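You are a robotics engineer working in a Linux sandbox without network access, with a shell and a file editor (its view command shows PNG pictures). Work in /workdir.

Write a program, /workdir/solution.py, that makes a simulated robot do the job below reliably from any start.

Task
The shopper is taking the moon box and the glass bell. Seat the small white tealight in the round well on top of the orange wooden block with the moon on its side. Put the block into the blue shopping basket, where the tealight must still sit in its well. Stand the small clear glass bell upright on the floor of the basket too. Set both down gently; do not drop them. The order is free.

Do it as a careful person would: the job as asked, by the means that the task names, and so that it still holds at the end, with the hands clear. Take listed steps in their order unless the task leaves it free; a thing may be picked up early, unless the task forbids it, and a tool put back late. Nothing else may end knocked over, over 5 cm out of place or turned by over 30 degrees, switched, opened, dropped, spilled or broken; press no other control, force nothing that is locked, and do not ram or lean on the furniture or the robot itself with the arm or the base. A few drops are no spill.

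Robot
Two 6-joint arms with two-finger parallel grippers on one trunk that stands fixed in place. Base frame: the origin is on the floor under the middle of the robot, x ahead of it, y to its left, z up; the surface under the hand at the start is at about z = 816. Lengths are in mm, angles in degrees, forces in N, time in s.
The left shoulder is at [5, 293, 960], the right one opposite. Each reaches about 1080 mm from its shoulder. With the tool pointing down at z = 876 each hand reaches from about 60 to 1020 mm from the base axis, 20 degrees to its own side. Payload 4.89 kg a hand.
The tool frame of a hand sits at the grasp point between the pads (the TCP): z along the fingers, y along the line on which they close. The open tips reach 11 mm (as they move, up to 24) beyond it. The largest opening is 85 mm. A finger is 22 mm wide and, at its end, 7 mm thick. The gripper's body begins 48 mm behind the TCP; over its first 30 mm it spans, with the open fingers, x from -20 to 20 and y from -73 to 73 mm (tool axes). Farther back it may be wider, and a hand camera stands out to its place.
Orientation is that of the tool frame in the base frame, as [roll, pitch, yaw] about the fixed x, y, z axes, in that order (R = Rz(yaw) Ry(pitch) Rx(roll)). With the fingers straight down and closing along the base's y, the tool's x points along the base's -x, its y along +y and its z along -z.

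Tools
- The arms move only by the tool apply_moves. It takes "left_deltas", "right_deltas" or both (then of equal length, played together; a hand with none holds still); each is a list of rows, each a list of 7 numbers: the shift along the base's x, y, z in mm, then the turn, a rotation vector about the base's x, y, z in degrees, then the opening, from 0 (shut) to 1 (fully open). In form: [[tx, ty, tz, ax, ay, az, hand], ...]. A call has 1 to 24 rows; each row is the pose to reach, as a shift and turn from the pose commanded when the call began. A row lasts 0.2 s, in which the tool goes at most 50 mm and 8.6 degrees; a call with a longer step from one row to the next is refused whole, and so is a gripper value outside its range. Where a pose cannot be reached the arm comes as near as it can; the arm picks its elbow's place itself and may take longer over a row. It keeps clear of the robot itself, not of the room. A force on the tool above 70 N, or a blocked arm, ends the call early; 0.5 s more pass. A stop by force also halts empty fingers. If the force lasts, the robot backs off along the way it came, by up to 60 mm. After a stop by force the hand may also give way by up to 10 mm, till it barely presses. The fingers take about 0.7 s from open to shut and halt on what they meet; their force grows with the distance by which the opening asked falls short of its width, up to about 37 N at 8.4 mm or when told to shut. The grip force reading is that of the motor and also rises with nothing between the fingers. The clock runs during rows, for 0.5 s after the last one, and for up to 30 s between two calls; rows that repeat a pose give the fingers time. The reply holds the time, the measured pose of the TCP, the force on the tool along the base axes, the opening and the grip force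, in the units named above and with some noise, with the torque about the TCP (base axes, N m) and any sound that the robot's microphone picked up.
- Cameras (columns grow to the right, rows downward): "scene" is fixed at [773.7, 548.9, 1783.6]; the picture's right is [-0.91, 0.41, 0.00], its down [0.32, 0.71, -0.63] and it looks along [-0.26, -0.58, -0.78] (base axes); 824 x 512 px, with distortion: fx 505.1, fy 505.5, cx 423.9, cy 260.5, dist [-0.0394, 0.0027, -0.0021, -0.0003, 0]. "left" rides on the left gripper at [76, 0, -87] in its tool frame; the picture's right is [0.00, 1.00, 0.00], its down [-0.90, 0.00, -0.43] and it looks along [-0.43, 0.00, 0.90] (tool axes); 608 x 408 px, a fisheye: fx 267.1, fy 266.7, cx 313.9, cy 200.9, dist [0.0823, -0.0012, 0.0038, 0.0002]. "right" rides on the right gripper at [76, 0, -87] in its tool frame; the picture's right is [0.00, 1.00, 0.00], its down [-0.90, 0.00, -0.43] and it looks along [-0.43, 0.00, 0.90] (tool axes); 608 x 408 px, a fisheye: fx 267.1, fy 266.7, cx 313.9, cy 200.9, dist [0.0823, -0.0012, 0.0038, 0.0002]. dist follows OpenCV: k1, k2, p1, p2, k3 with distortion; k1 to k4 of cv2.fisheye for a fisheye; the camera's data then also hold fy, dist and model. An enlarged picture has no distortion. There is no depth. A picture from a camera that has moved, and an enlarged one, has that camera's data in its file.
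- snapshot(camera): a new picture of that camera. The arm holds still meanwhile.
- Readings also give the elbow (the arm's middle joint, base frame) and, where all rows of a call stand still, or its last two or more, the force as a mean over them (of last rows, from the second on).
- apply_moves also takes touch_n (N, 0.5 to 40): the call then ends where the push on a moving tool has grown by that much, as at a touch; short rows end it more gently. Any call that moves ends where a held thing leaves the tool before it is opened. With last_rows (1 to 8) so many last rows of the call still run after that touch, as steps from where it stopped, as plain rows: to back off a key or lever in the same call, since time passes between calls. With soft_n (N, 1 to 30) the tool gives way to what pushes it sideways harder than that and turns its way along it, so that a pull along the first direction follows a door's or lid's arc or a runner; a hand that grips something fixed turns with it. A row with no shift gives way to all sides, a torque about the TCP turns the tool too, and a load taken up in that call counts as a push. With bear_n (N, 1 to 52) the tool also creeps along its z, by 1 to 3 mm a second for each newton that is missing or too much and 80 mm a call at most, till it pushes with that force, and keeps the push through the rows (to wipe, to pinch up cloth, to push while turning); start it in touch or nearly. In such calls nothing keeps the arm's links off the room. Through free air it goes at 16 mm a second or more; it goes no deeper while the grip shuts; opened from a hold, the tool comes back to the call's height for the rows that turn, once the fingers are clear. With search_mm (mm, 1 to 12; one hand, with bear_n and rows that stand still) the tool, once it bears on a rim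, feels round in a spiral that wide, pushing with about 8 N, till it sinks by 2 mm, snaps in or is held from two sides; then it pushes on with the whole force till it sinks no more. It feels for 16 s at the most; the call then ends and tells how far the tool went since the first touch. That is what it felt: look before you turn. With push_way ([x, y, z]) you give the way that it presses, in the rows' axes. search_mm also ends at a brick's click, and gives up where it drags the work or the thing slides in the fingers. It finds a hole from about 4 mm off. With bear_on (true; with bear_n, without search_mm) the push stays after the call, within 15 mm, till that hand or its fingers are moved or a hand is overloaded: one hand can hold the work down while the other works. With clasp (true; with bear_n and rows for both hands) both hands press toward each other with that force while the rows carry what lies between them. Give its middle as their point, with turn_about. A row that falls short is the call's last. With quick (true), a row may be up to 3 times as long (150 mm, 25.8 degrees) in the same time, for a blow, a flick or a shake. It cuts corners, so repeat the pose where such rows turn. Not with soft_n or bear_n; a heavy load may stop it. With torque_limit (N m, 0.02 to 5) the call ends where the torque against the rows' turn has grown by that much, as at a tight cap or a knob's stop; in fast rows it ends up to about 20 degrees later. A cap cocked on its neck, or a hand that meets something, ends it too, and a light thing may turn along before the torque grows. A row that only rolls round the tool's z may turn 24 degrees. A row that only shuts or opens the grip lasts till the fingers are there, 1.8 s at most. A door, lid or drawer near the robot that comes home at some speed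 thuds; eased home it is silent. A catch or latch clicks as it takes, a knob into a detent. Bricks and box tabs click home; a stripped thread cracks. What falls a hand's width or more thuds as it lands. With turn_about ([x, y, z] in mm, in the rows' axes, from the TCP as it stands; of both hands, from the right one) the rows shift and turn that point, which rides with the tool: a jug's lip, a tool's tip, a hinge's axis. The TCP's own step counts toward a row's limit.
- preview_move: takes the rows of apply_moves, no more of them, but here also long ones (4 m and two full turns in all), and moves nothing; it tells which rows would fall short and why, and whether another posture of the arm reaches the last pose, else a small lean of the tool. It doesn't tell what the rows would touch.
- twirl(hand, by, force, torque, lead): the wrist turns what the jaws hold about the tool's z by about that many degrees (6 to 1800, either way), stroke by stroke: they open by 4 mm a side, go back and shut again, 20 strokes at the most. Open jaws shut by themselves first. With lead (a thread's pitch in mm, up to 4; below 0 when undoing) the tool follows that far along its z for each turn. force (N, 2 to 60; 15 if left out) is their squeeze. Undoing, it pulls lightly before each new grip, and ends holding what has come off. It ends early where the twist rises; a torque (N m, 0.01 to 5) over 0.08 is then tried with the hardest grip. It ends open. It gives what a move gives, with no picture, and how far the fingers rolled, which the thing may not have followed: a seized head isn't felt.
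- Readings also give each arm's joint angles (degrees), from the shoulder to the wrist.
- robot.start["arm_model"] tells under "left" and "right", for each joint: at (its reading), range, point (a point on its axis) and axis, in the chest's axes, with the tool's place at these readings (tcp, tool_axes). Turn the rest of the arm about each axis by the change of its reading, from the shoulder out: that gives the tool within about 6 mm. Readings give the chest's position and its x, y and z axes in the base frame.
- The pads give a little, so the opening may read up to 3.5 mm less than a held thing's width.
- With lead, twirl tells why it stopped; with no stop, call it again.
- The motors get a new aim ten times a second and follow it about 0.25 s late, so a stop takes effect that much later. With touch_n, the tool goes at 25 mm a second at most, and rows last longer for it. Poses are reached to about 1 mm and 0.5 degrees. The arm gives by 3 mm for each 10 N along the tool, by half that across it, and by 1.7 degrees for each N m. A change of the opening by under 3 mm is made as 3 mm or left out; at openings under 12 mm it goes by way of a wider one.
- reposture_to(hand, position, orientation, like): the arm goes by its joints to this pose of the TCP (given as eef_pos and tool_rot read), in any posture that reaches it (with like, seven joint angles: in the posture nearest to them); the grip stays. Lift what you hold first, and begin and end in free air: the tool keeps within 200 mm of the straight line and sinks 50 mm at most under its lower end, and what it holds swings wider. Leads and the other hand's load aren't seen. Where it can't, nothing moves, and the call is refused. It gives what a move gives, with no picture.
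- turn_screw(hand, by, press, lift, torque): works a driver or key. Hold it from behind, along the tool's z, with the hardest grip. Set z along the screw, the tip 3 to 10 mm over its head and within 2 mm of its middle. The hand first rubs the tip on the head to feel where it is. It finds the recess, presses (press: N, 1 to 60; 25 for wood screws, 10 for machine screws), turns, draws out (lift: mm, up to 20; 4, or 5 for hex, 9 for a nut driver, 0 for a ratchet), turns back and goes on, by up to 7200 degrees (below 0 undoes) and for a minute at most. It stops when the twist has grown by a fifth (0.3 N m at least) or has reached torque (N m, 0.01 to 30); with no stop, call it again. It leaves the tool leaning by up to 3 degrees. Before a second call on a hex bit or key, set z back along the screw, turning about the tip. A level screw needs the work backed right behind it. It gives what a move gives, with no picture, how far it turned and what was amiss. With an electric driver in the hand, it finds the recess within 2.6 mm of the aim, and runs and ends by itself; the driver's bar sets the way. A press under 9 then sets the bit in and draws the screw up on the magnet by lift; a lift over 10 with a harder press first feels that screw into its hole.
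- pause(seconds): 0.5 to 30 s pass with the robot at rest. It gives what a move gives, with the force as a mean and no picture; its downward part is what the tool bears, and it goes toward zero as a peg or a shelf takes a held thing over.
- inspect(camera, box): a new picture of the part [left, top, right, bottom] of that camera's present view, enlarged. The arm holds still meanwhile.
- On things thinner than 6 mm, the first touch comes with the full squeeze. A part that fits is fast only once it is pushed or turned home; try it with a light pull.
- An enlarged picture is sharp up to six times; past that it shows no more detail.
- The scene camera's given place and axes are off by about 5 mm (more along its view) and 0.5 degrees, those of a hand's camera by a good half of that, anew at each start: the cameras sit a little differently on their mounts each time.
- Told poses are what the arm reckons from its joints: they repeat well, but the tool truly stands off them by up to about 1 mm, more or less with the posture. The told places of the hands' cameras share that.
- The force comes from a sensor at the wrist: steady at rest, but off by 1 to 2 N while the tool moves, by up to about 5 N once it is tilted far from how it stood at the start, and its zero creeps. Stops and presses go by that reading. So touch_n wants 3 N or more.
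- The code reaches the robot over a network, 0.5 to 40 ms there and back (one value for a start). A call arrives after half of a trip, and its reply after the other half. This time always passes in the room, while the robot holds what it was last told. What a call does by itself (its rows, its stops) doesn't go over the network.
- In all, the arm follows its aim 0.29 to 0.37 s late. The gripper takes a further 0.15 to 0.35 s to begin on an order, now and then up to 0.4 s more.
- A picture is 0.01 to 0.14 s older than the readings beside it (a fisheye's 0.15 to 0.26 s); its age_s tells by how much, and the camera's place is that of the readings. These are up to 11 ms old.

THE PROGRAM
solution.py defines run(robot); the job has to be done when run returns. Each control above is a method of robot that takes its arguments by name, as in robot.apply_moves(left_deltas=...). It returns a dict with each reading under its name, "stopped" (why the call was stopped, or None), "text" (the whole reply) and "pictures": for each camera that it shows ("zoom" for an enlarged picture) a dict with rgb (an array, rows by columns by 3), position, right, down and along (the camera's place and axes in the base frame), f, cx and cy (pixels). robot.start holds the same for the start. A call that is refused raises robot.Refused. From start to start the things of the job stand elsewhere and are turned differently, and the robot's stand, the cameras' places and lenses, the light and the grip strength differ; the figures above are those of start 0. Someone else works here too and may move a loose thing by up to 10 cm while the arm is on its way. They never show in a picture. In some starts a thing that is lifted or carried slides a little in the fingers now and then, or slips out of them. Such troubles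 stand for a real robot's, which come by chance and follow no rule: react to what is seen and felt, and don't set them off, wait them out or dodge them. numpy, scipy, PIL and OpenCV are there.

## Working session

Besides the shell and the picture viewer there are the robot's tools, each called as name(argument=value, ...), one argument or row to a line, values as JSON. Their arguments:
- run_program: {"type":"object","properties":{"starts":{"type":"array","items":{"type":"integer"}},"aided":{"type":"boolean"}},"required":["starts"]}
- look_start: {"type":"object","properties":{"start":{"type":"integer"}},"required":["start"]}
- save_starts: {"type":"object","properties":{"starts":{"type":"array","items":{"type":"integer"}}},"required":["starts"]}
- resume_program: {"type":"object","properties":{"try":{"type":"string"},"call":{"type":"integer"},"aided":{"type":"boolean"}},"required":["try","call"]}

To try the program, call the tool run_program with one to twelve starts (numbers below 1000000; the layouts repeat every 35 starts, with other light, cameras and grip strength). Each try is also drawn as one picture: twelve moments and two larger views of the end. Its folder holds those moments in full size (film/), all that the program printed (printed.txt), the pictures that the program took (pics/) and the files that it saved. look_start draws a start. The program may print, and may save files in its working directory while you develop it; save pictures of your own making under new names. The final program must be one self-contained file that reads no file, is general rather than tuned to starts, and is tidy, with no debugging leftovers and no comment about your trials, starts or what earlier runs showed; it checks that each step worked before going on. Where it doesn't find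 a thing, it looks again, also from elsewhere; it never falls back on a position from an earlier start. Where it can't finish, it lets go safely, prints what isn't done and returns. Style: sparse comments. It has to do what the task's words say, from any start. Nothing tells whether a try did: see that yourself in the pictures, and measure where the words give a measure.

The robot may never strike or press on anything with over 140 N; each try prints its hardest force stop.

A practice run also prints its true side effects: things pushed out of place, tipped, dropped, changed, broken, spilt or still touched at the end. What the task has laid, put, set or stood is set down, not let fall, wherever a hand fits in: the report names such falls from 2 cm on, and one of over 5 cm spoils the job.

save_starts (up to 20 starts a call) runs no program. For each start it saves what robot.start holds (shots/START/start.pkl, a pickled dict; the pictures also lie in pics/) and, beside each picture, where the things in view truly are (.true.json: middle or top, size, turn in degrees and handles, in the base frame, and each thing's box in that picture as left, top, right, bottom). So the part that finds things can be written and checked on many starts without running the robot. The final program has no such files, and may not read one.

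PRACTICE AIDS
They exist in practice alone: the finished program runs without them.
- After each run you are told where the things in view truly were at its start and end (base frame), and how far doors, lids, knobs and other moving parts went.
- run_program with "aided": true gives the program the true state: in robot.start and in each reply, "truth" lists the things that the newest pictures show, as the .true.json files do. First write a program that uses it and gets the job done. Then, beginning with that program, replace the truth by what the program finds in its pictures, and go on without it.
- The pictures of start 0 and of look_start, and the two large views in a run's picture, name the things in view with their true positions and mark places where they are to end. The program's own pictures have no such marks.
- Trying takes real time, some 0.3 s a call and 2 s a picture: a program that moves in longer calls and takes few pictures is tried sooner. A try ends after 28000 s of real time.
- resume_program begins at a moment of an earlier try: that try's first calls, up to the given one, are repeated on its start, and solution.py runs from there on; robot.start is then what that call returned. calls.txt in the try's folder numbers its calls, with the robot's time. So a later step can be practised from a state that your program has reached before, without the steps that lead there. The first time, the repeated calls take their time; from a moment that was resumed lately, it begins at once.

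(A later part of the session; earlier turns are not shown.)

View /workdir/dev/a.jpg

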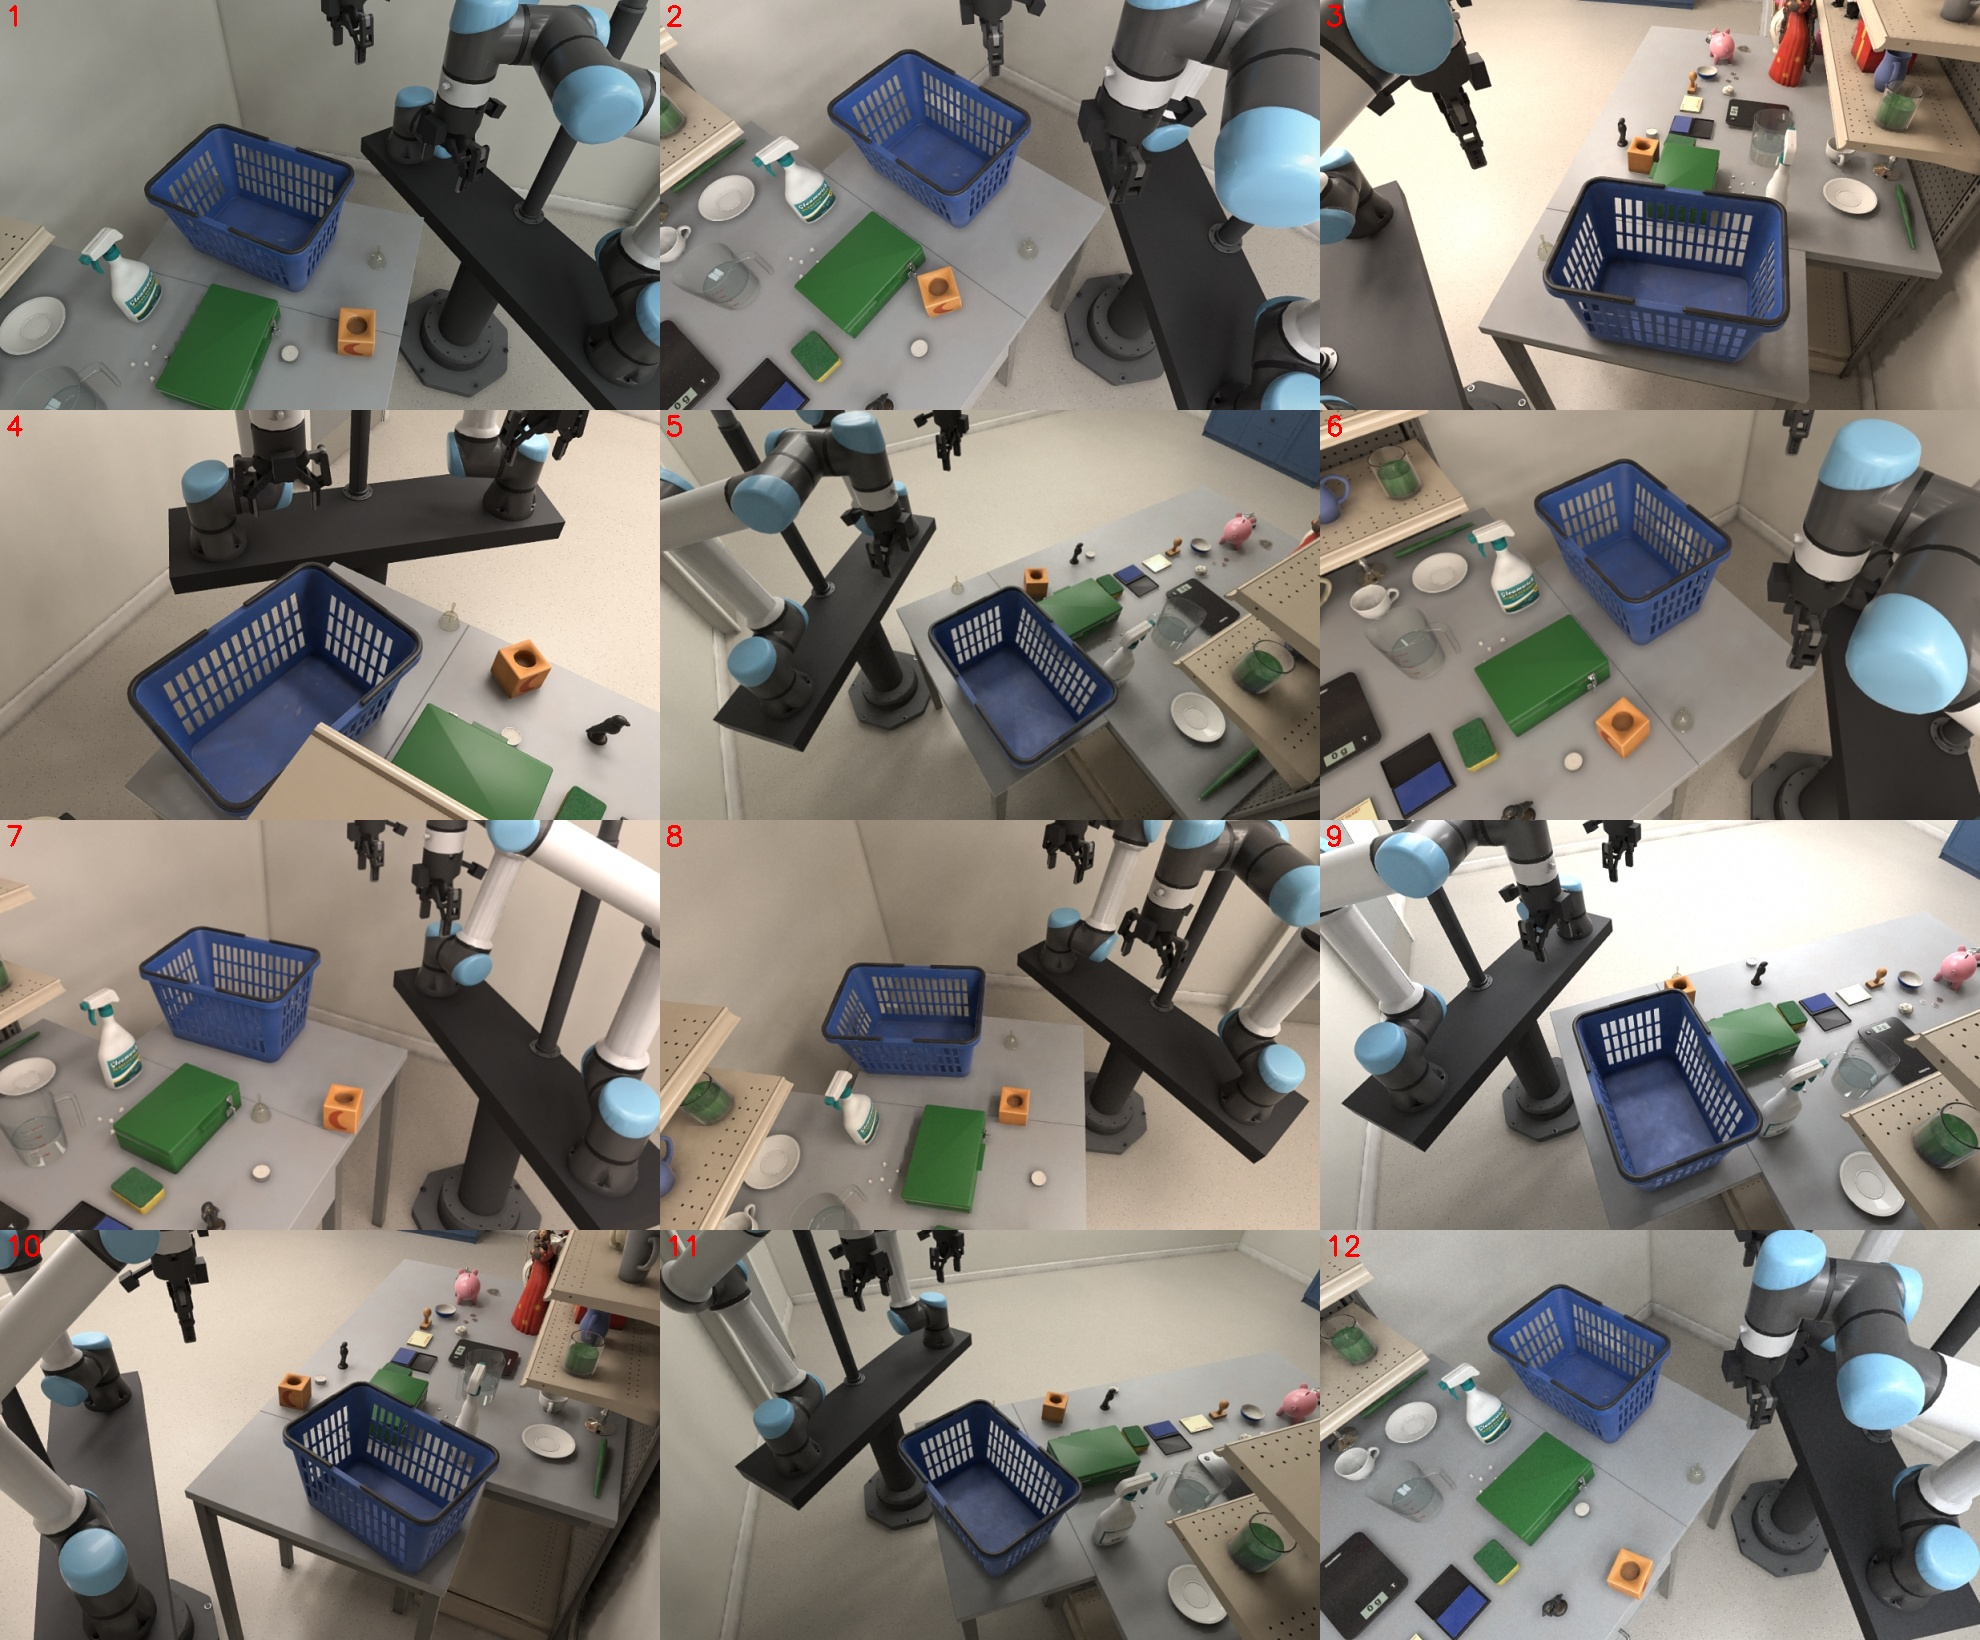

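View /workdir/dev/b.jpg

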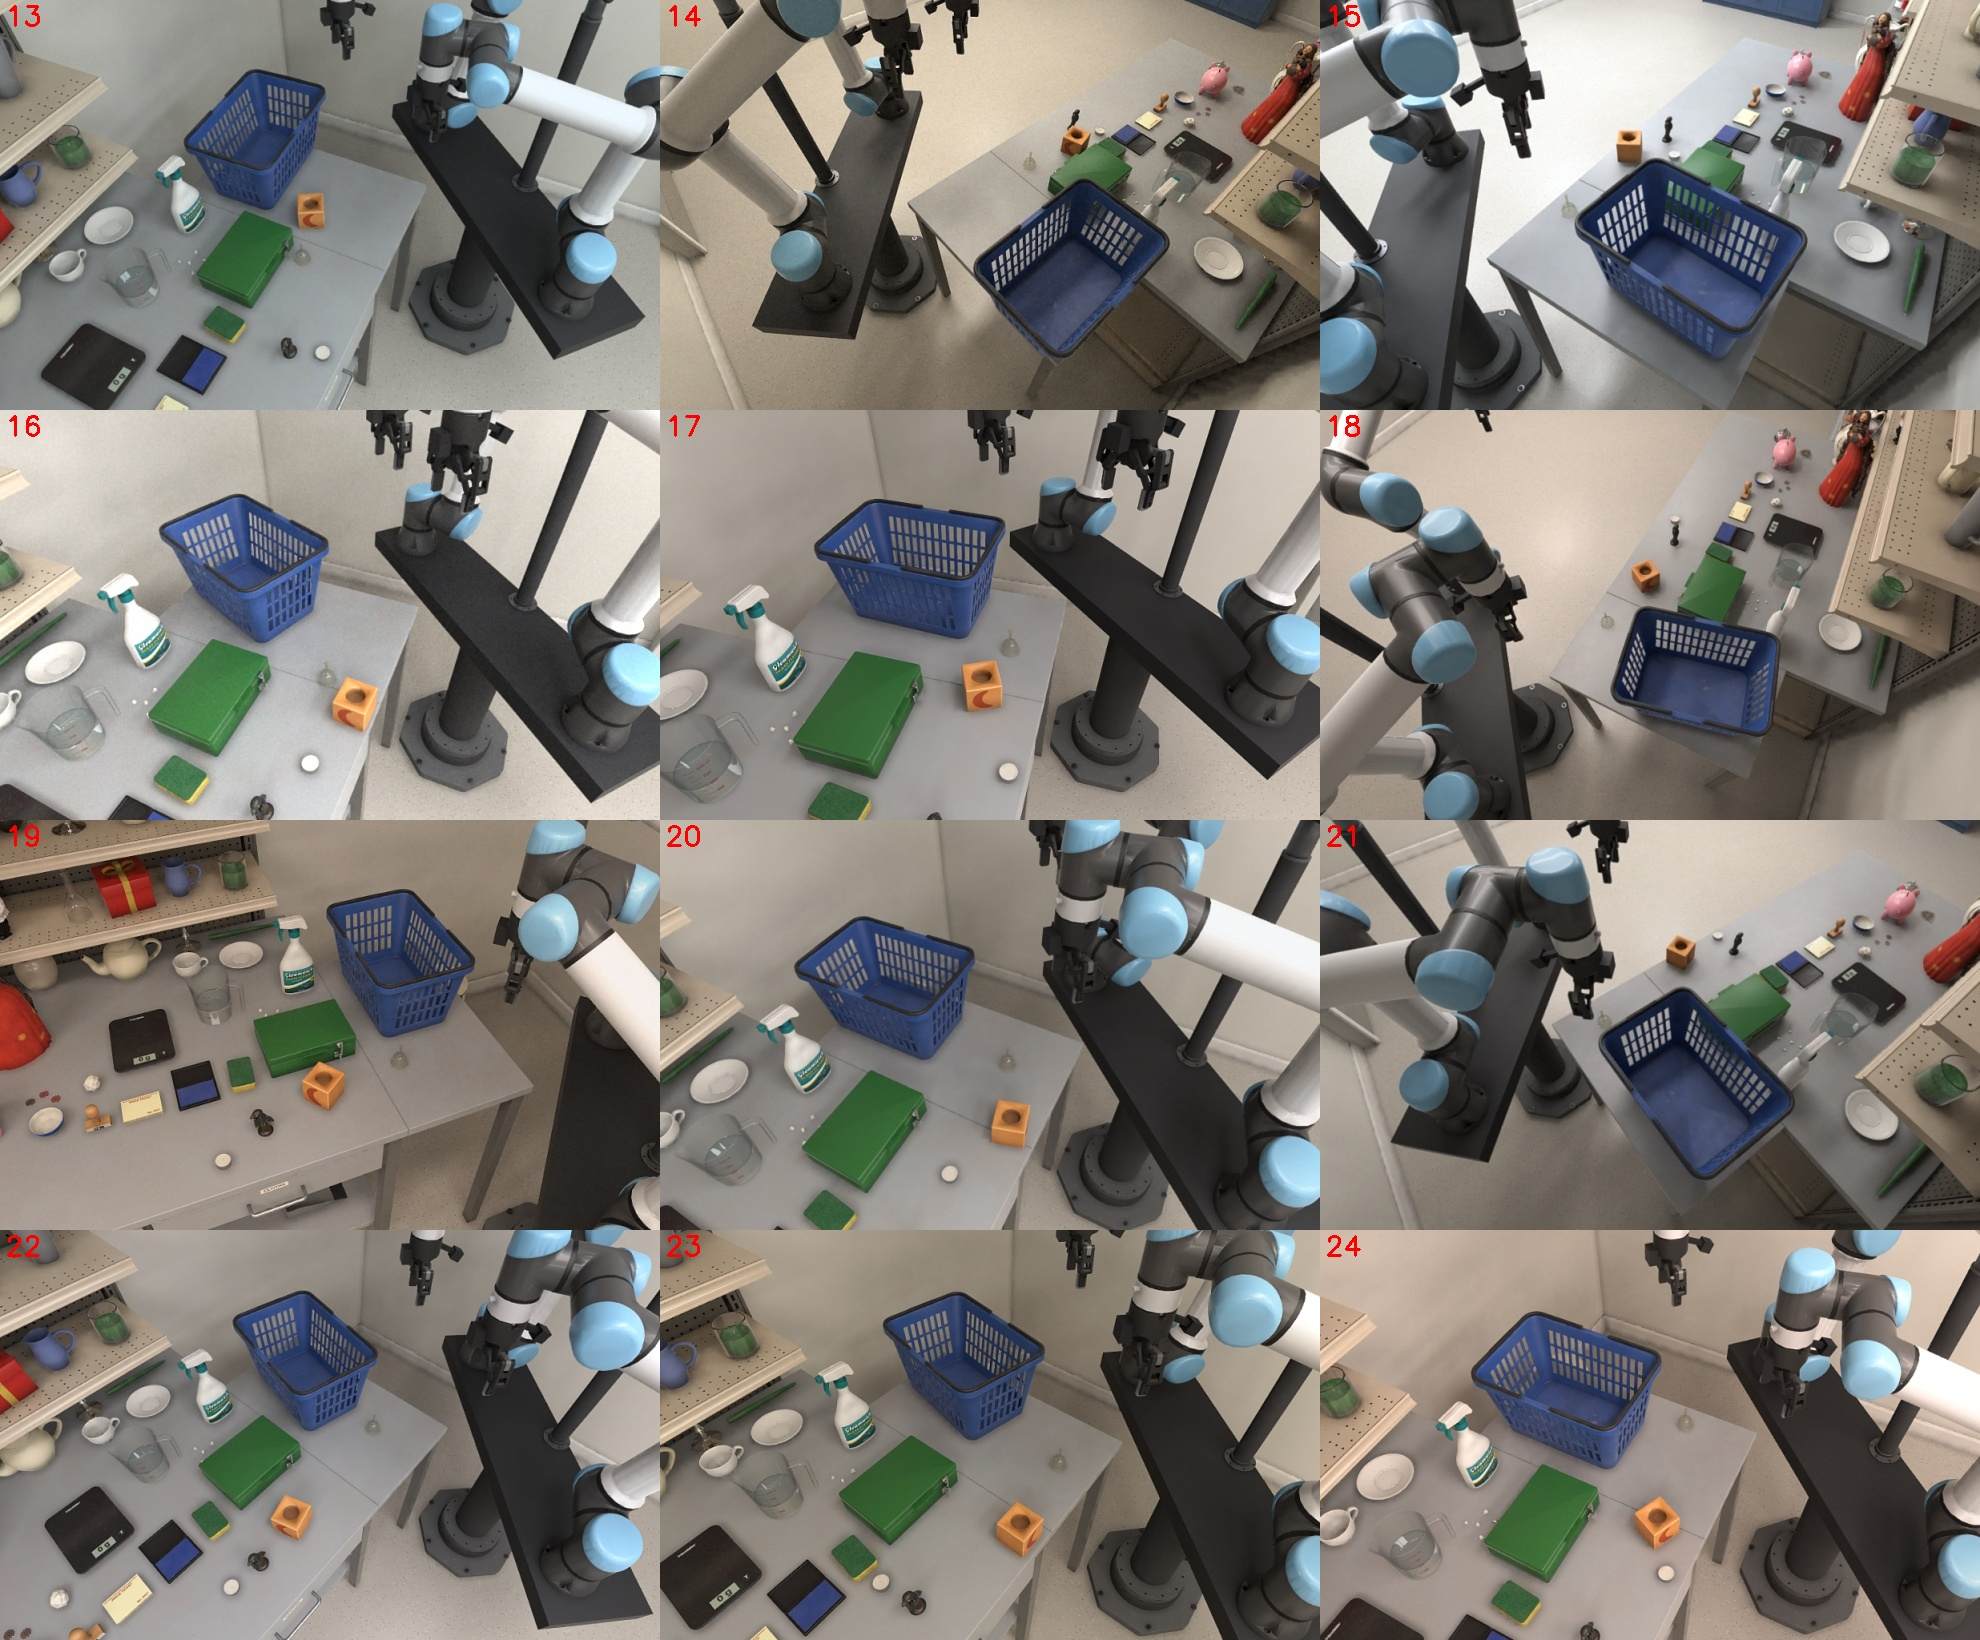

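View /workdir/dev/c.jpg

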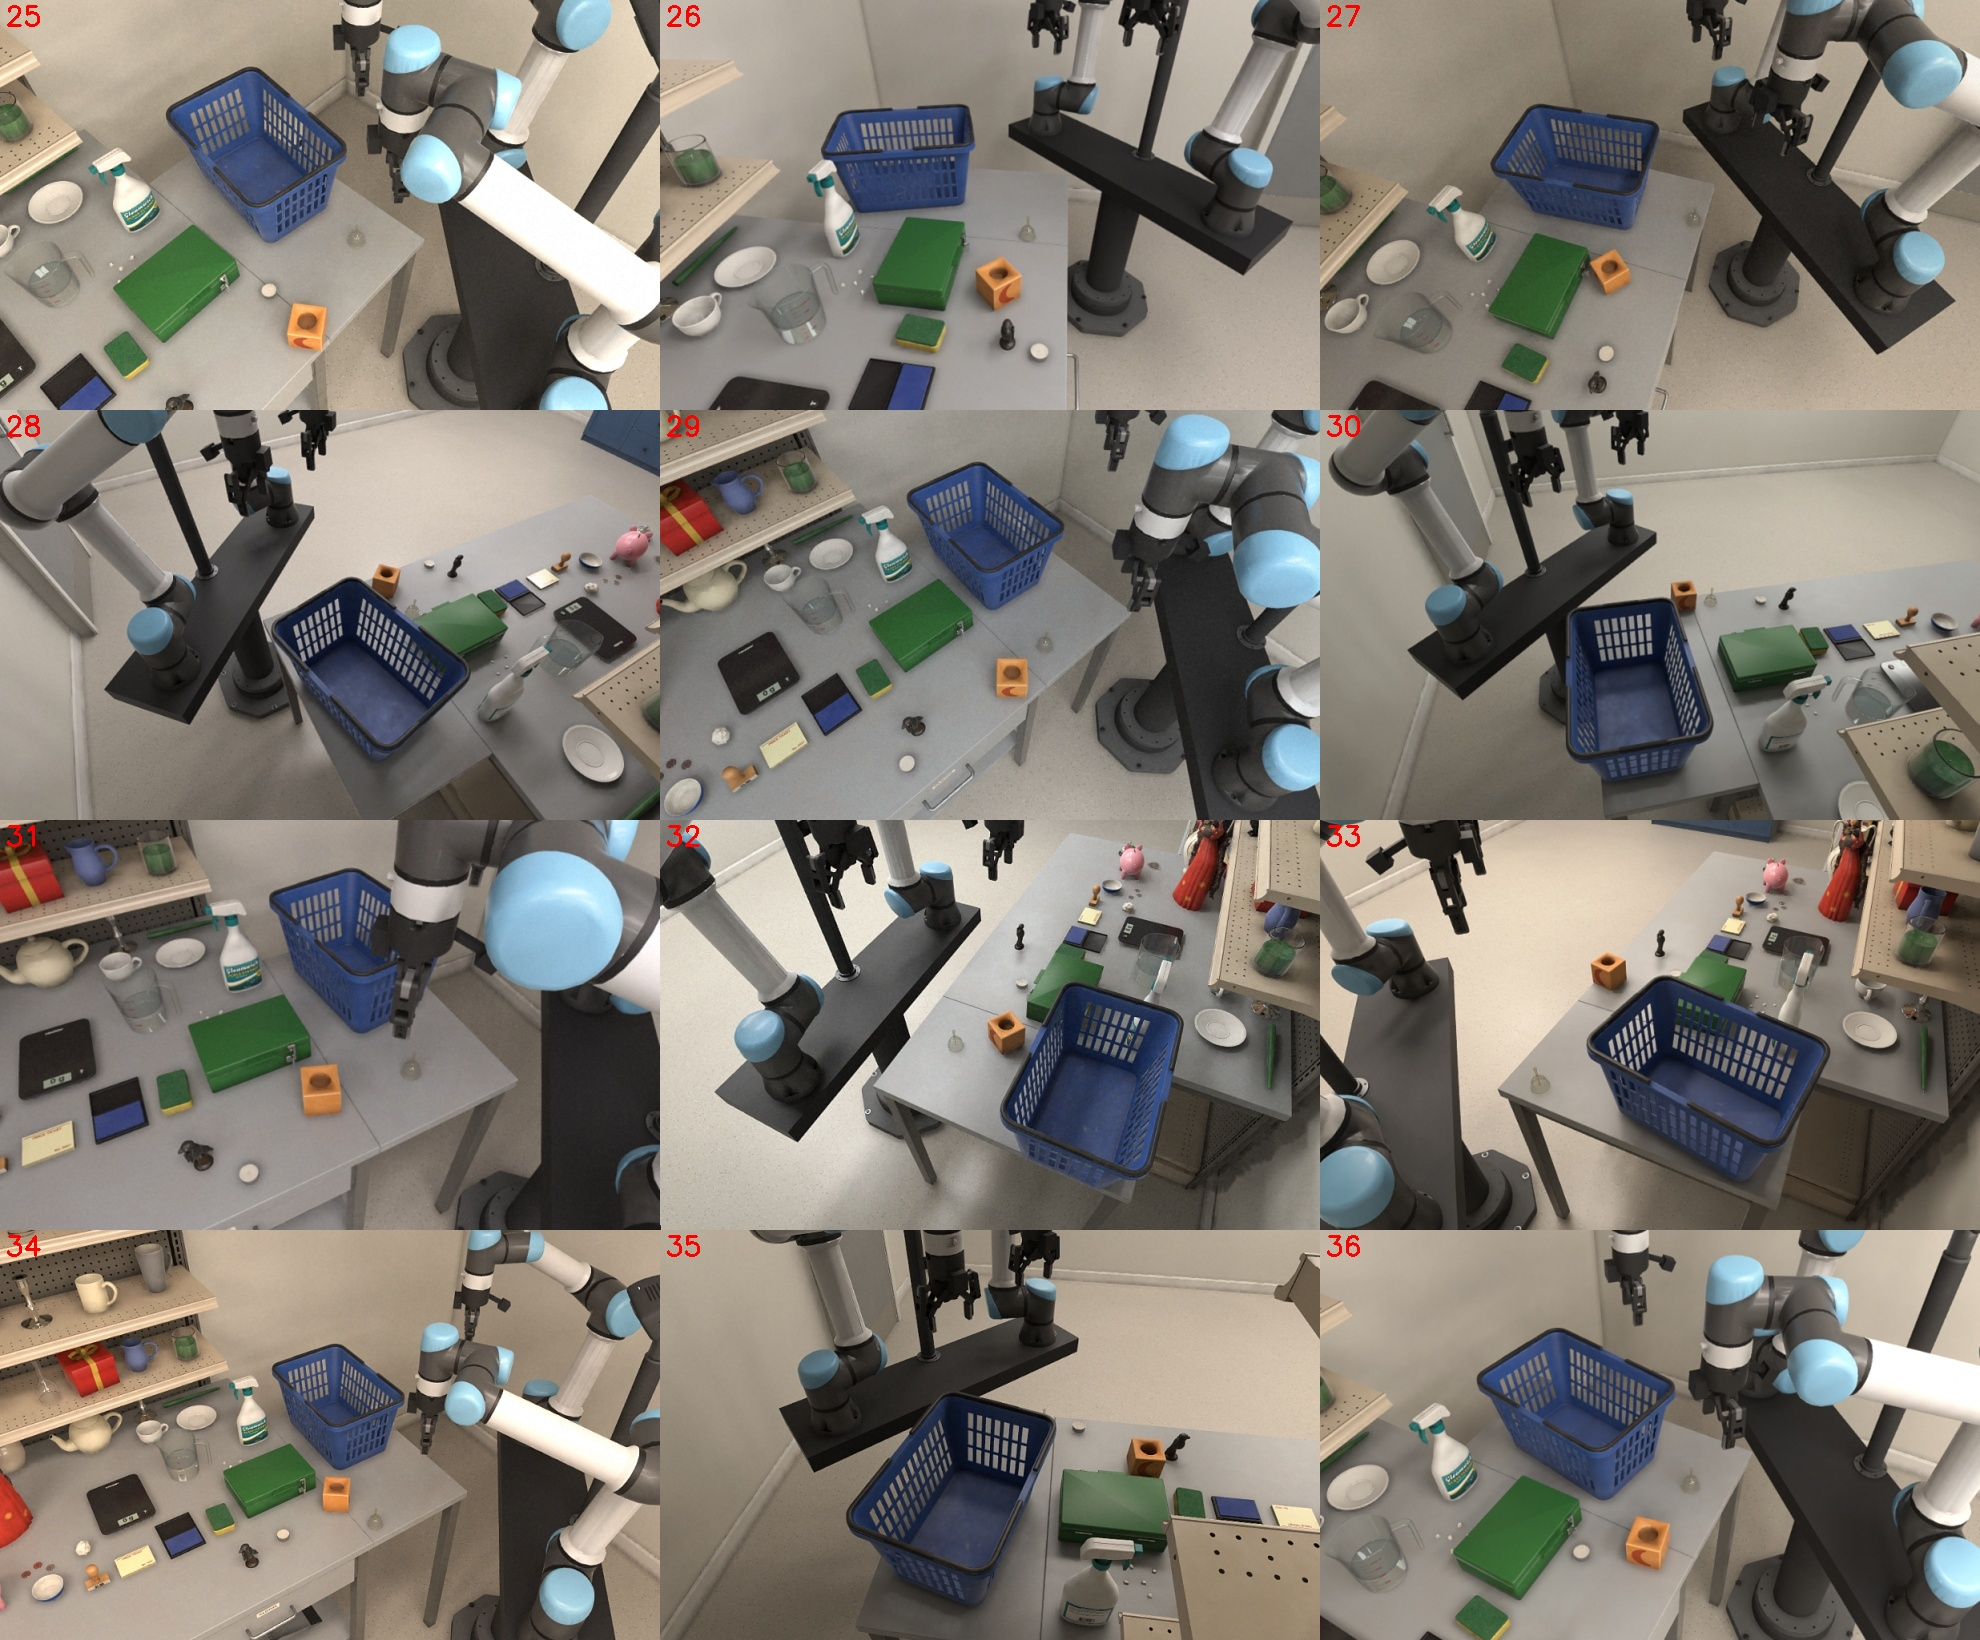

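View /workdir/dev/d.jpg

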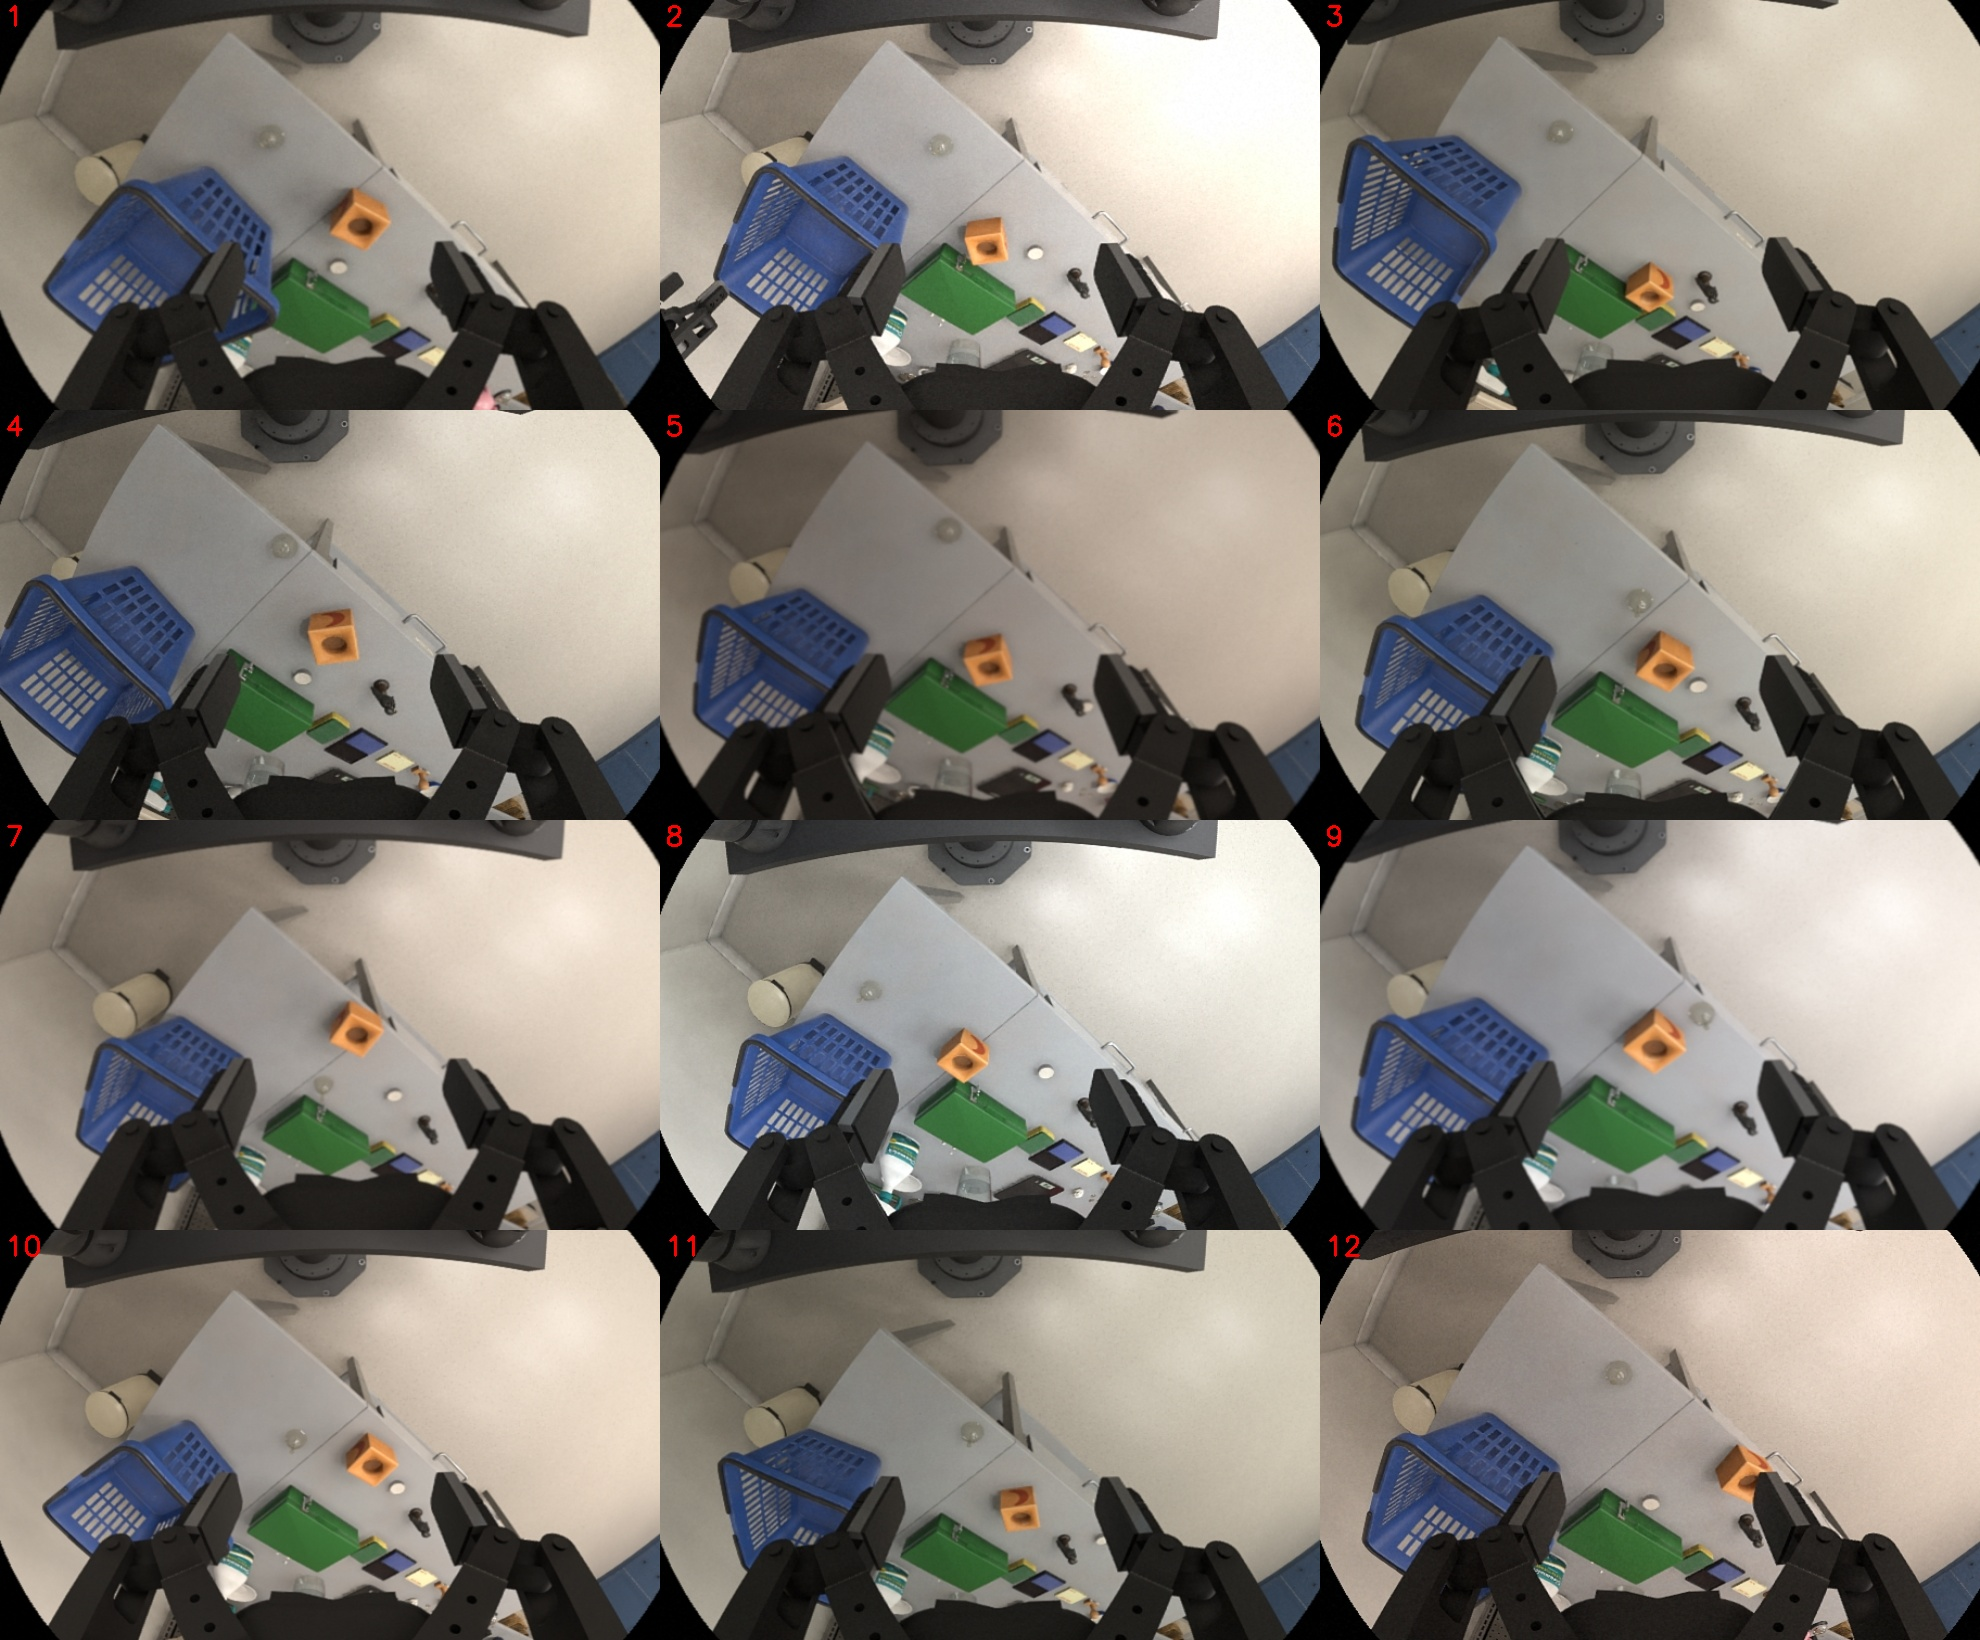

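```bash
cd /workdir; cat > dev/base.py <<'E'
import numpy as np, cv2, pickle, time
from scipy.spatial.transform import Rotation as Rot

def rot_of(rpy): return Rot.from_euler('xyz', rpy, degrees=True)
def down(yaw, pitch=0.): return Rot.from_euler('z', yaw, degrees=True) * Rot.from_euler('y', pitch, degrees=True) * rot_of([180,0,180])
class Bot:
    def __init__(s, robot):
        s.r=robot; s.last=robot.start; s.grip={'left':1.,'right':1.}; s.n=0
        s.truth={t['name']:t for t in robot.start.get('truth',[])} if isinstance(robot.start.get('truth',[]),list) else {}
    def pose(s,h): return np.array(s.last[h+'_eef_pos']), rot_of(s.last[h+'_tool_rot'])
    def upd(s,r):
        s.last=r
        for t in r.get('truth',[]) or []: s.truth[t['name']]=t
        return r
    def move(s,h,p=None,R=None,grip=None,step=45.,**kw):
        p0,R0=s.pose(h)
        d=np.zeros(3) if p is None else np.array(p,float)-p0
        w=np.zeros(3) if R is None else (R*R0.inv()).as_rotvec(degrees=True)
        if grip is not None: s.grip[h]=grip
        n=max(1,int(np.ceil(max(np.linalg.norm(d)/step,np.linalg.norm(w)/8.4))))
        k=0
        while k<n:
            m=min(24,n-k)
            rows=[[*map(float,d*(i+1)/n),*map(float,w*(i+1)/n),float(s.grip[h])] for i in range(m)]
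            r=s.upd(s.r.apply_moves(**{h+'_deltas':rows},**kw)); k+=m
            if r['stopped']: print('STOP',r['stopped']); break
        return r
    def shot(s,h,name):
        r=s.upd(s.r.snapshot(camera=h))
        pickle.dump(r,open(f'{name}.pkl','wb'))
        return r
E
cat dev/base.py > solution.py; cat >> solution.py <<'E'
def run(robot):
    b=Bot(robot)
    print(robot.start['truth'])
    T=b.truth
    tl=np.array(T['tealight']['centre']); bx=np.array(T['moon box']['centre']); bl=np.array(T['glass bell']['centre'])
    r=b.move('left',[bx[0],bx[1],1000],down(0))
    print(r.keys(), r['pictures'].keys()); print(r['text'])
    r=b.shot('left','blk0'); print(r['text'])
    r=robot.inspect(camera='left',box=[220,120,400,260]); print(r['text']); print({k:v for k,v in r['pictures']['zoom'].items() if k!='rgb'}, r['pictures']['zoom']['rgb'].shape)
    b.move('left',[bx[0],bx[1],930],down(47)); b.shot('left','blk1')
    b.move('left',[bx[0],bx[1],1000],down(0))
    b.move('left',[bl[0],bl[1],1000],down(0)); b.shot('left','bell0')
    b.move('left',[bl[0],bl[1],920],down(0)); b.shot('left','bell1')
    b.move('left',[bl[0]+60,bl[1],880],down(0)); b.shot('left','bell2')
    r=robot.inspect(camera='left',box=[180,0,440,200])
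    b.move('left',[bl[0]+60,bl[1],1000],down(0))
    b.move('left',[tl[0],tl[1],900],down(0)); b.shot('left','tl0')
    r=robot.inspect(camera='left',box=[220,100,400,240])
    for g in [1.0,0.8,0.6,0.45,0.3,0.15,0.0]:
        b.move('left',[650,120,860],down(0),grip=g)
        r=b.move('left',[650,120,810],step=3,touch_n=4)
        print(g,r['left_finger_gap'],r['left_eef_pos'],r['left_force'],r['stopped'])
        r=b.upd(robot.pause(seconds=0.5)); print('   ',r['left_eef_pos'],r['left_force'])
        b.move('left',[650,120,860])
    b.move('left',[650,120,1000])
    for p in [[950,300,850],[1000,300,850],[655,-321,900],[655,-321,1200]]:
        p0,_=b.pose('left')
        r=robot.preview_move(left_deltas=[[*map(float,np.array(p)-p0),0,0,0,1]]); print(p,r)
E
```

```text
(no output)
```

run_program(
  starts=[0],
  aided=true,
)

```text
start 0: the program crashed; ended at 3 s after 3 calls; force stops 0; side effects: none; picture: runs/003_start0/film.png
truly, at the start (base frame, mm): tealight middle [560.0, 151.0, 824.0], turned -87.0 degrees; moon box candle well top [783.0, 179.0, 864.0], turned -138.0 degrees; moon box middle [783.0, 179.0, 855.0], turned -133.0 degrees; shopping basket middle [655.0, -321.0, 931.0], turned 121.0 degrees; glass bell middle [487.0, 70.0, 852.0], turned -42.0 degrees; basket top [655.0, -321.0, 820.0], turned 121.0 degrees; shopping basket right handle middle [571.0, -183.0, 1050.0], turned to 90.0 degrees (shut 90.0, open -12.0)
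truly, at the end (base frame, mm): tealight middle [560.0, 151.0, 824.0], turned -87.0 degrees; moon box candle well top [783.0, 179.0, 864.0], turned -138.0 degrees; moon box middle [783.0, 179.0, 855.0], turned -133.0 degrees; shopping basket middle [655.0, -321.0, 931.0], turned 121.0 degrees; glass bell middle [487.0, 70.0, 852.0], turned -42.0 degrees; basket top [655.0, -321.0, 820.0], turned 121.0 degrees; crow figurine middle [807.0, 283.0, 861.0], turned -135.0 degrees; sponge middle [947.0, 156.0, 832.0]; cash box lid middle [840.0, -20.0, 888.0], turned to -0.0 degrees (shut 0.0, open 100.0); cash box catch middle [726.0, -7.0, 854.0], turned to 0.0 degrees (shut 0.0, open 90.0); cash box middle [843.0, -22.0, 842.0], turned -135.0 degrees; ink pad middle [1025.0, 255.0, 823.0], turned -135.0 degrees; cloth drawer middle [838.0, 277.0, 706.0], slid to 0.0 (shut 0.0, open 340.0); shopping basket right handle middle [571.0, -183.0, 1050.0], turned to 90.0 degrees (shut 90.0, open -12.0); ink pad lid middle [1075.0, 205.0, 819.0], turned to 180.0 degrees (shut 0.0, open 180.0); plaster chip middle [1005.0, -48.0, 819.0], turned -135.0 degrees
truly, parts that move: shopping basket right handle turns from 90 (shut) to -12 (open) degrees: 90 at the start, 90 to 90 on the way, 90 at the end; cash box lid turns from 0 (shut) to 100 (open) degrees: -0 at the start, -0 to -0 on the way, -0 at the end; cash box catch turns from 0 (shut) to 90 (open) degrees: 0 at the start, 0 to 0 on the way, 0 at the end; cloth drawer slides from 0 (shut) to 340 (open) mm: 0 at the start, 0 to 0 on the way, 0 at the end; ink pad lid turns from 0 (shut) to 180 (open) degrees: 180 at the start, 180 to 180 on the way, 180 at the end
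p': [655.0, -321.0, 820.0], 'size': [332.0, 202.0], 'yaw': 121.0}, {'name': 'shopping basket right handle', 'centre': [571.0, -183.0, 1050.0], 'handles': [[547.0, -142.0, 1050.0]], 'moves': 'turns', 'axis': [-0.86, -0.52, 0.0], 'pivot': [634.0, -287.0, 1050.0], 'now': 90.0, 'shut_open': [90.0, -12.0]}]
dict_keys(['stopped', 'text', 'time', 'left_eef_pos', 'left_tool_rot', 'left_force', 'left_ft_torque', 'left_finger_gap', 'left_finger_force', 'left_joint angles', 'left_elbow', 'right_eef_pos', 'right_tool_rot', 'right_force', 'right_ft_torque', 'right_finger_gap', 'right_finger_force', 'right_joint angles', 'right_elbow', "left joints allow a turn about the tool's z of", 'chest position', 'chest axes', 'truth', 'pictures']) dict_keys([])
time: 3.1
left_eef_pos: [783.2, 179.0, 999.9]
left_tool_rot: [180.0, -0.2, -180.0]
left_force: [-0.2, 0.0, -0.1]
left_ft_torque: [-0.04, -0.04, 0.0]
left_finger_gap: 85.2
left_finger_force: 0.1
left_joint angles: [8.3, 38.2, 0.0, 59.5, 97.4, 90.0, 8.3]
left_elbow: [319.0, 374.9, 1294.0]
right_eef_pos: [337.7, -190.7, 1301.9]
right_tool_rot: [180.0, 0.0, -180.0]
right_force: [-0.7, -0.3, 0.7]
right_ft_torque: [0.05, -0.1, 0.0]
right_finger_gap: 85.2
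right_finger_force: 0.0
right_joint angles: [17.7, -15.9, 0.0, 79.3, 63.5, 90.0, 17.7]
right_elbow: [-53.1, -449.2, 1369.0]
left joints allow a turn about the tool's z of: [180.0, -160.0]
chest position: [0.0, -0.3, 959.9]
chest axes: [[1.0, -0.0001, 0.0], [0.0001, 1.0, 0.0001], [0.0, -0.0001, 1.0]]
taken
3.20 times; it has an f, cx and cy of its own
{'position': array([ 706.9,  178.5, 1085.8]), 'right': array([-3.e-04,  1.e+00, -1.e-04]), 'down': array([9.038e-01, 4.000e-04, 4.280e-01]), 'along': array([ 0.428 , -0.    , -0.9038]), 'f': 855.4, 'cx': 317.8, 'cy': 341.8, 'age_s': 0.222} (608, 608, 3)
Traceback (most recent call last):
  File "solution.py", line 41, in run
    b.move('left',[bx[0],bx[1],930],down(47)); b.shot('left','blk1')
    ~~~~~~^^^^^^^^^^^^^^^^^^^^^^^^^^^^^^^^^^^
  File "solution.py", line 16, in move
    p0,R0=s.pose(h)
          ~~~~~~^^^
  File "solution.py", line 10, in pose
    def pose(s,h): return np.array(s.last[h+'_eef_pos']), rot_of(s.last[h+'_tool_rot'])
                                   ~~~~~~^^^^^^^^^^^^^^
KeyError: 'left_eef_pos'
```

```bash
cd /workdir; sed -i 's/^        s.last=r$/        s.last={**s.last,**r}/' dev/base.py solution.py; sed -i '/print(robot.start\[.truth.\])/d; s/print(r.keys(), r\[.pictures.\].keys()); print(r\[.text.\])/pass/' solution.py; ls runs/003_start0 runs/003_start0/*/
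```

```text
runs/003_start0:
blk0.pkl
calls.txt
film
film.png
pics
printed.txt
solution.py

runs/003_start0/film/:
00_0s.png
01_0s.png
02_0s.png
03_0s.png
04_0s.png
05_0s.png
06_3s.png
07_3s.png
08_3s.png
09_3s.png
10_3s.png
11_3s.png

runs/003_start0/pics/:
000_left.json
000_left.png
000_right.json
000_right.png
000_scene.json
000_scene.png
002_left.json
002_left.png
003_zoom.json
003_zoom.png
```

run_program(
  starts=[0],
  aided=true,
)

```text
start 0: the program ran to its end; ended at 57 s after 50 calls; force stops 0; side effects: none; picture: runs/004_start0/film.png
truly, at the start (base frame, mm): tealight middle [560.0, 151.0, 824.0], turned -87.0 degrees; moon box candle well top [783.0, 179.0, 864.0], turned -138.0 degrees; moon box middle [783.0, 179.0, 855.0], turned -133.0 degrees; shopping basket middle [655.0, -321.0, 931.0], turned 121.0 degrees; glass bell middle [487.0, 70.0, 852.0], turned -42.0 degrees; basket top [655.0, -321.0, 820.0], turned 121.0 degrees; shopping basket right handle middle [571.0, -183.0, 1050.0], turned to 90.0 degrees (shut 90.0, open -12.0)
truly, at the end (base frame, mm): tealight middle [560.0, 151.0, 824.0], turned -87.0 degrees; moon box candle well top [783.0, 179.0, 864.0], turned -138.0 degrees; moon box middle [783.0, 179.0, 855.0], turned -133.0 degrees; shopping basket middle [655.0, -321.0, 931.0], turned 121.0 degrees; glass bell middle [487.0, 70.0, 852.0], turned -42.0 degrees; basket top [655.0, -321.0, 820.0], turned 121.0 degrees; cash box catch middle [726.0, -7.0, 854.0], turned to 0.0 degrees (shut 0.0, open 90.0); cash box lid middle [840.0, -20.0, 888.0], turned to -0.0 degrees (shut 0.0, open 100.0); crow figurine middle [807.0, 283.0, 861.0], turned -135.0 degrees; cash box middle [843.0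, -22.0, 842.0], turned -135.0 degrees; shopping basket right handle middle [571.0, -183.0, 1050.0], turned to 90.0 degrees (shut 90.0, open -12.0); sponge middle [947.0, 156.0, 832.0]; cloth drawer middle [838.0, 277.0, 706.0], slid to 0.0 (shut 0.0, open 340.0); plaster chip middle [1005.0, -48.0, 819.0], turned -135.0 degrees; ink pad middle [1025.0, 255.0, 823.0], turned -135.0 degrees; plaster chip middle [983.0, -119.0, 819.0], turned -135.0 degrees
truly, parts that move: shopping basket right handle turns from 90 (shut) to -12 (open) degrees: 90 at the start, 90 to 90 on the way, 90 at the end; cash box lid turns from 0 (shut) to 100 (open) degrees: -0 at the start, -0 to -0 on the way, -0 at the end; cash box catch turns from 0 (shut) to 90 (open) degrees: 0 at the start, 0 to 0 on the way, 0 at the end; cloth drawer slides from 0 (shut) to 340 (open) mm: 0 at the start, 0 to 0 on the way, 0 at the end; ink pad lid turns from 0 (shut) to 180 (open) degrees: 180 at the start, 180 to 180 on the way, 180 at the end
': [{'name': 'tealight', 'centre': [560.0, 151.0, 824.0], 'size': [38.0, 38.0, 16.0], 'yaw': -87.0, 'tilt': 0, 'foot_top_z': [816.0, 832.0]}, {'name': 'moon box candle well', 'top': [783.0, 179.0, 864.0], 'size': [45.0, 45.0], 'yaw': -138.0}, {'name': 'moon box', 'centre': [783.0, 179.0, 855.0], 'size': [80.0, 80.0, 78.0], 'yaw': -133.0, 'tilt': 0, 'foot_top_z': [816.0, 894.0]}, {'name': 'shopping basket', 'centre': [655.0, -321.0, 931.0], 'size': [430.0, 300.0, 230.0], 'yaw': 121.0, 'tilt': 0, 'foot_top_z': [816.0, 1046.0]}, {'name': 'glass bell', 'centre': [487.0, 70.0, 852.0], 'size': [49.0, 47.0, 73.0], 'yaw': -42.0, 'tilt': 0, 'foot_top_z': [816.0, 889.0]}, {'name': 'basket', 'top': [655.0, -321.0, 820.0], 'size': [332.0, 202.0], 'yaw': 121.0}, {'name':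 'cash box catch', 'centre': [726.0, -7.0, 854.0], 'handles': [[722.0, 0.0, 847.0]], 'moves': 'turns', 'axis': [0.71, -0.71, 0.0], 'pivot': [729.0, -8.0, 847.0], 'now': 0.0, 'shut_open': [0.0, 90.0]}, {'name': 'cash box lid', 'centre': [840.0, -20.0, 888.0], 'handles': [[776.0, 45.0, 882.0]], 'moves': 'turns', 'axis': [0.71, 0.71, 0.0], 'pivot': [902.0, -82.0, 870.0], 'now': -0.0, 'shut_open': [0.0, 100.0]}, {'name': 'crow figurine', 'centre': [807.0, 283.0, 861.0], 'size': [60.0, 35.0, 90.0], 'yaw': -135.0, 'tilt': 0, 'foot_top_z': [816.0, 906.0]}, {'name': 'cash box', 'centre': [843.0, -22.0, 842.0], 'size': [250.0, 172.0, 53.0], 'yaw': -135.0, 'tilt': 0, 'foot_top_z': [816.0, 869.0]}, {'name': 'shopping basket right handle', 'centre': [571.0, -183.0, 1050.0], 'handles': [[547.0, -142.0, 1050.0]], 'moves': 'turns', 'axis': [-0.86, -0.52, 0.0], 'pivot': [634.0, -287.0, 1050.0], 'now': 90.0, 'shut_open': [90.0, -12.0]}, {'name': 'sponge', 'centre': [947.0, 156.0, 832.0], 'corners': [[999.0, 141.0, 819.0], [942.0, 209.0, 819.0], [896.0, 171.0, 819.0], [953.0, 102.0, 833.0]], 'top_z': 848.0}, {'name': 'cloth drawer', 'centre': [838.0, 277.0, 706.0], 'handles': [[704.0, 410.0, 721.0]], 'moves': 'slides', 'axis': [-0.71, 0.71, 0.0], 'now': 0.0, 'shut_open': [0.0, 340.0]}, {'name': 'plaster chip', 'centre': [1005.0, -48.0, 819.0], 'size': [14.0, 11.0, 6.0], 'yaw': -135.0, 'tilt': 0, 'foot_top_z': [816.0, 822.0]}, {'name': 'ink pad', 'centre': [1025.0, 255.0, 823.0], 'size': [110.0, 71.0, 14.0], 'yaw': -135.0, 'tilt': 0, 'foot_top_z': [816.0, 830.0]}, {'name': 'plaster chip', 'centre': [983.0, -119.0, 819.0], 'size': [15.0, 11.0, 6.0], 'yaw': -135.0, 'tilt': 0, 'foot_top_z': [816.0, 822.0]}], 'pictures': {}}
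```

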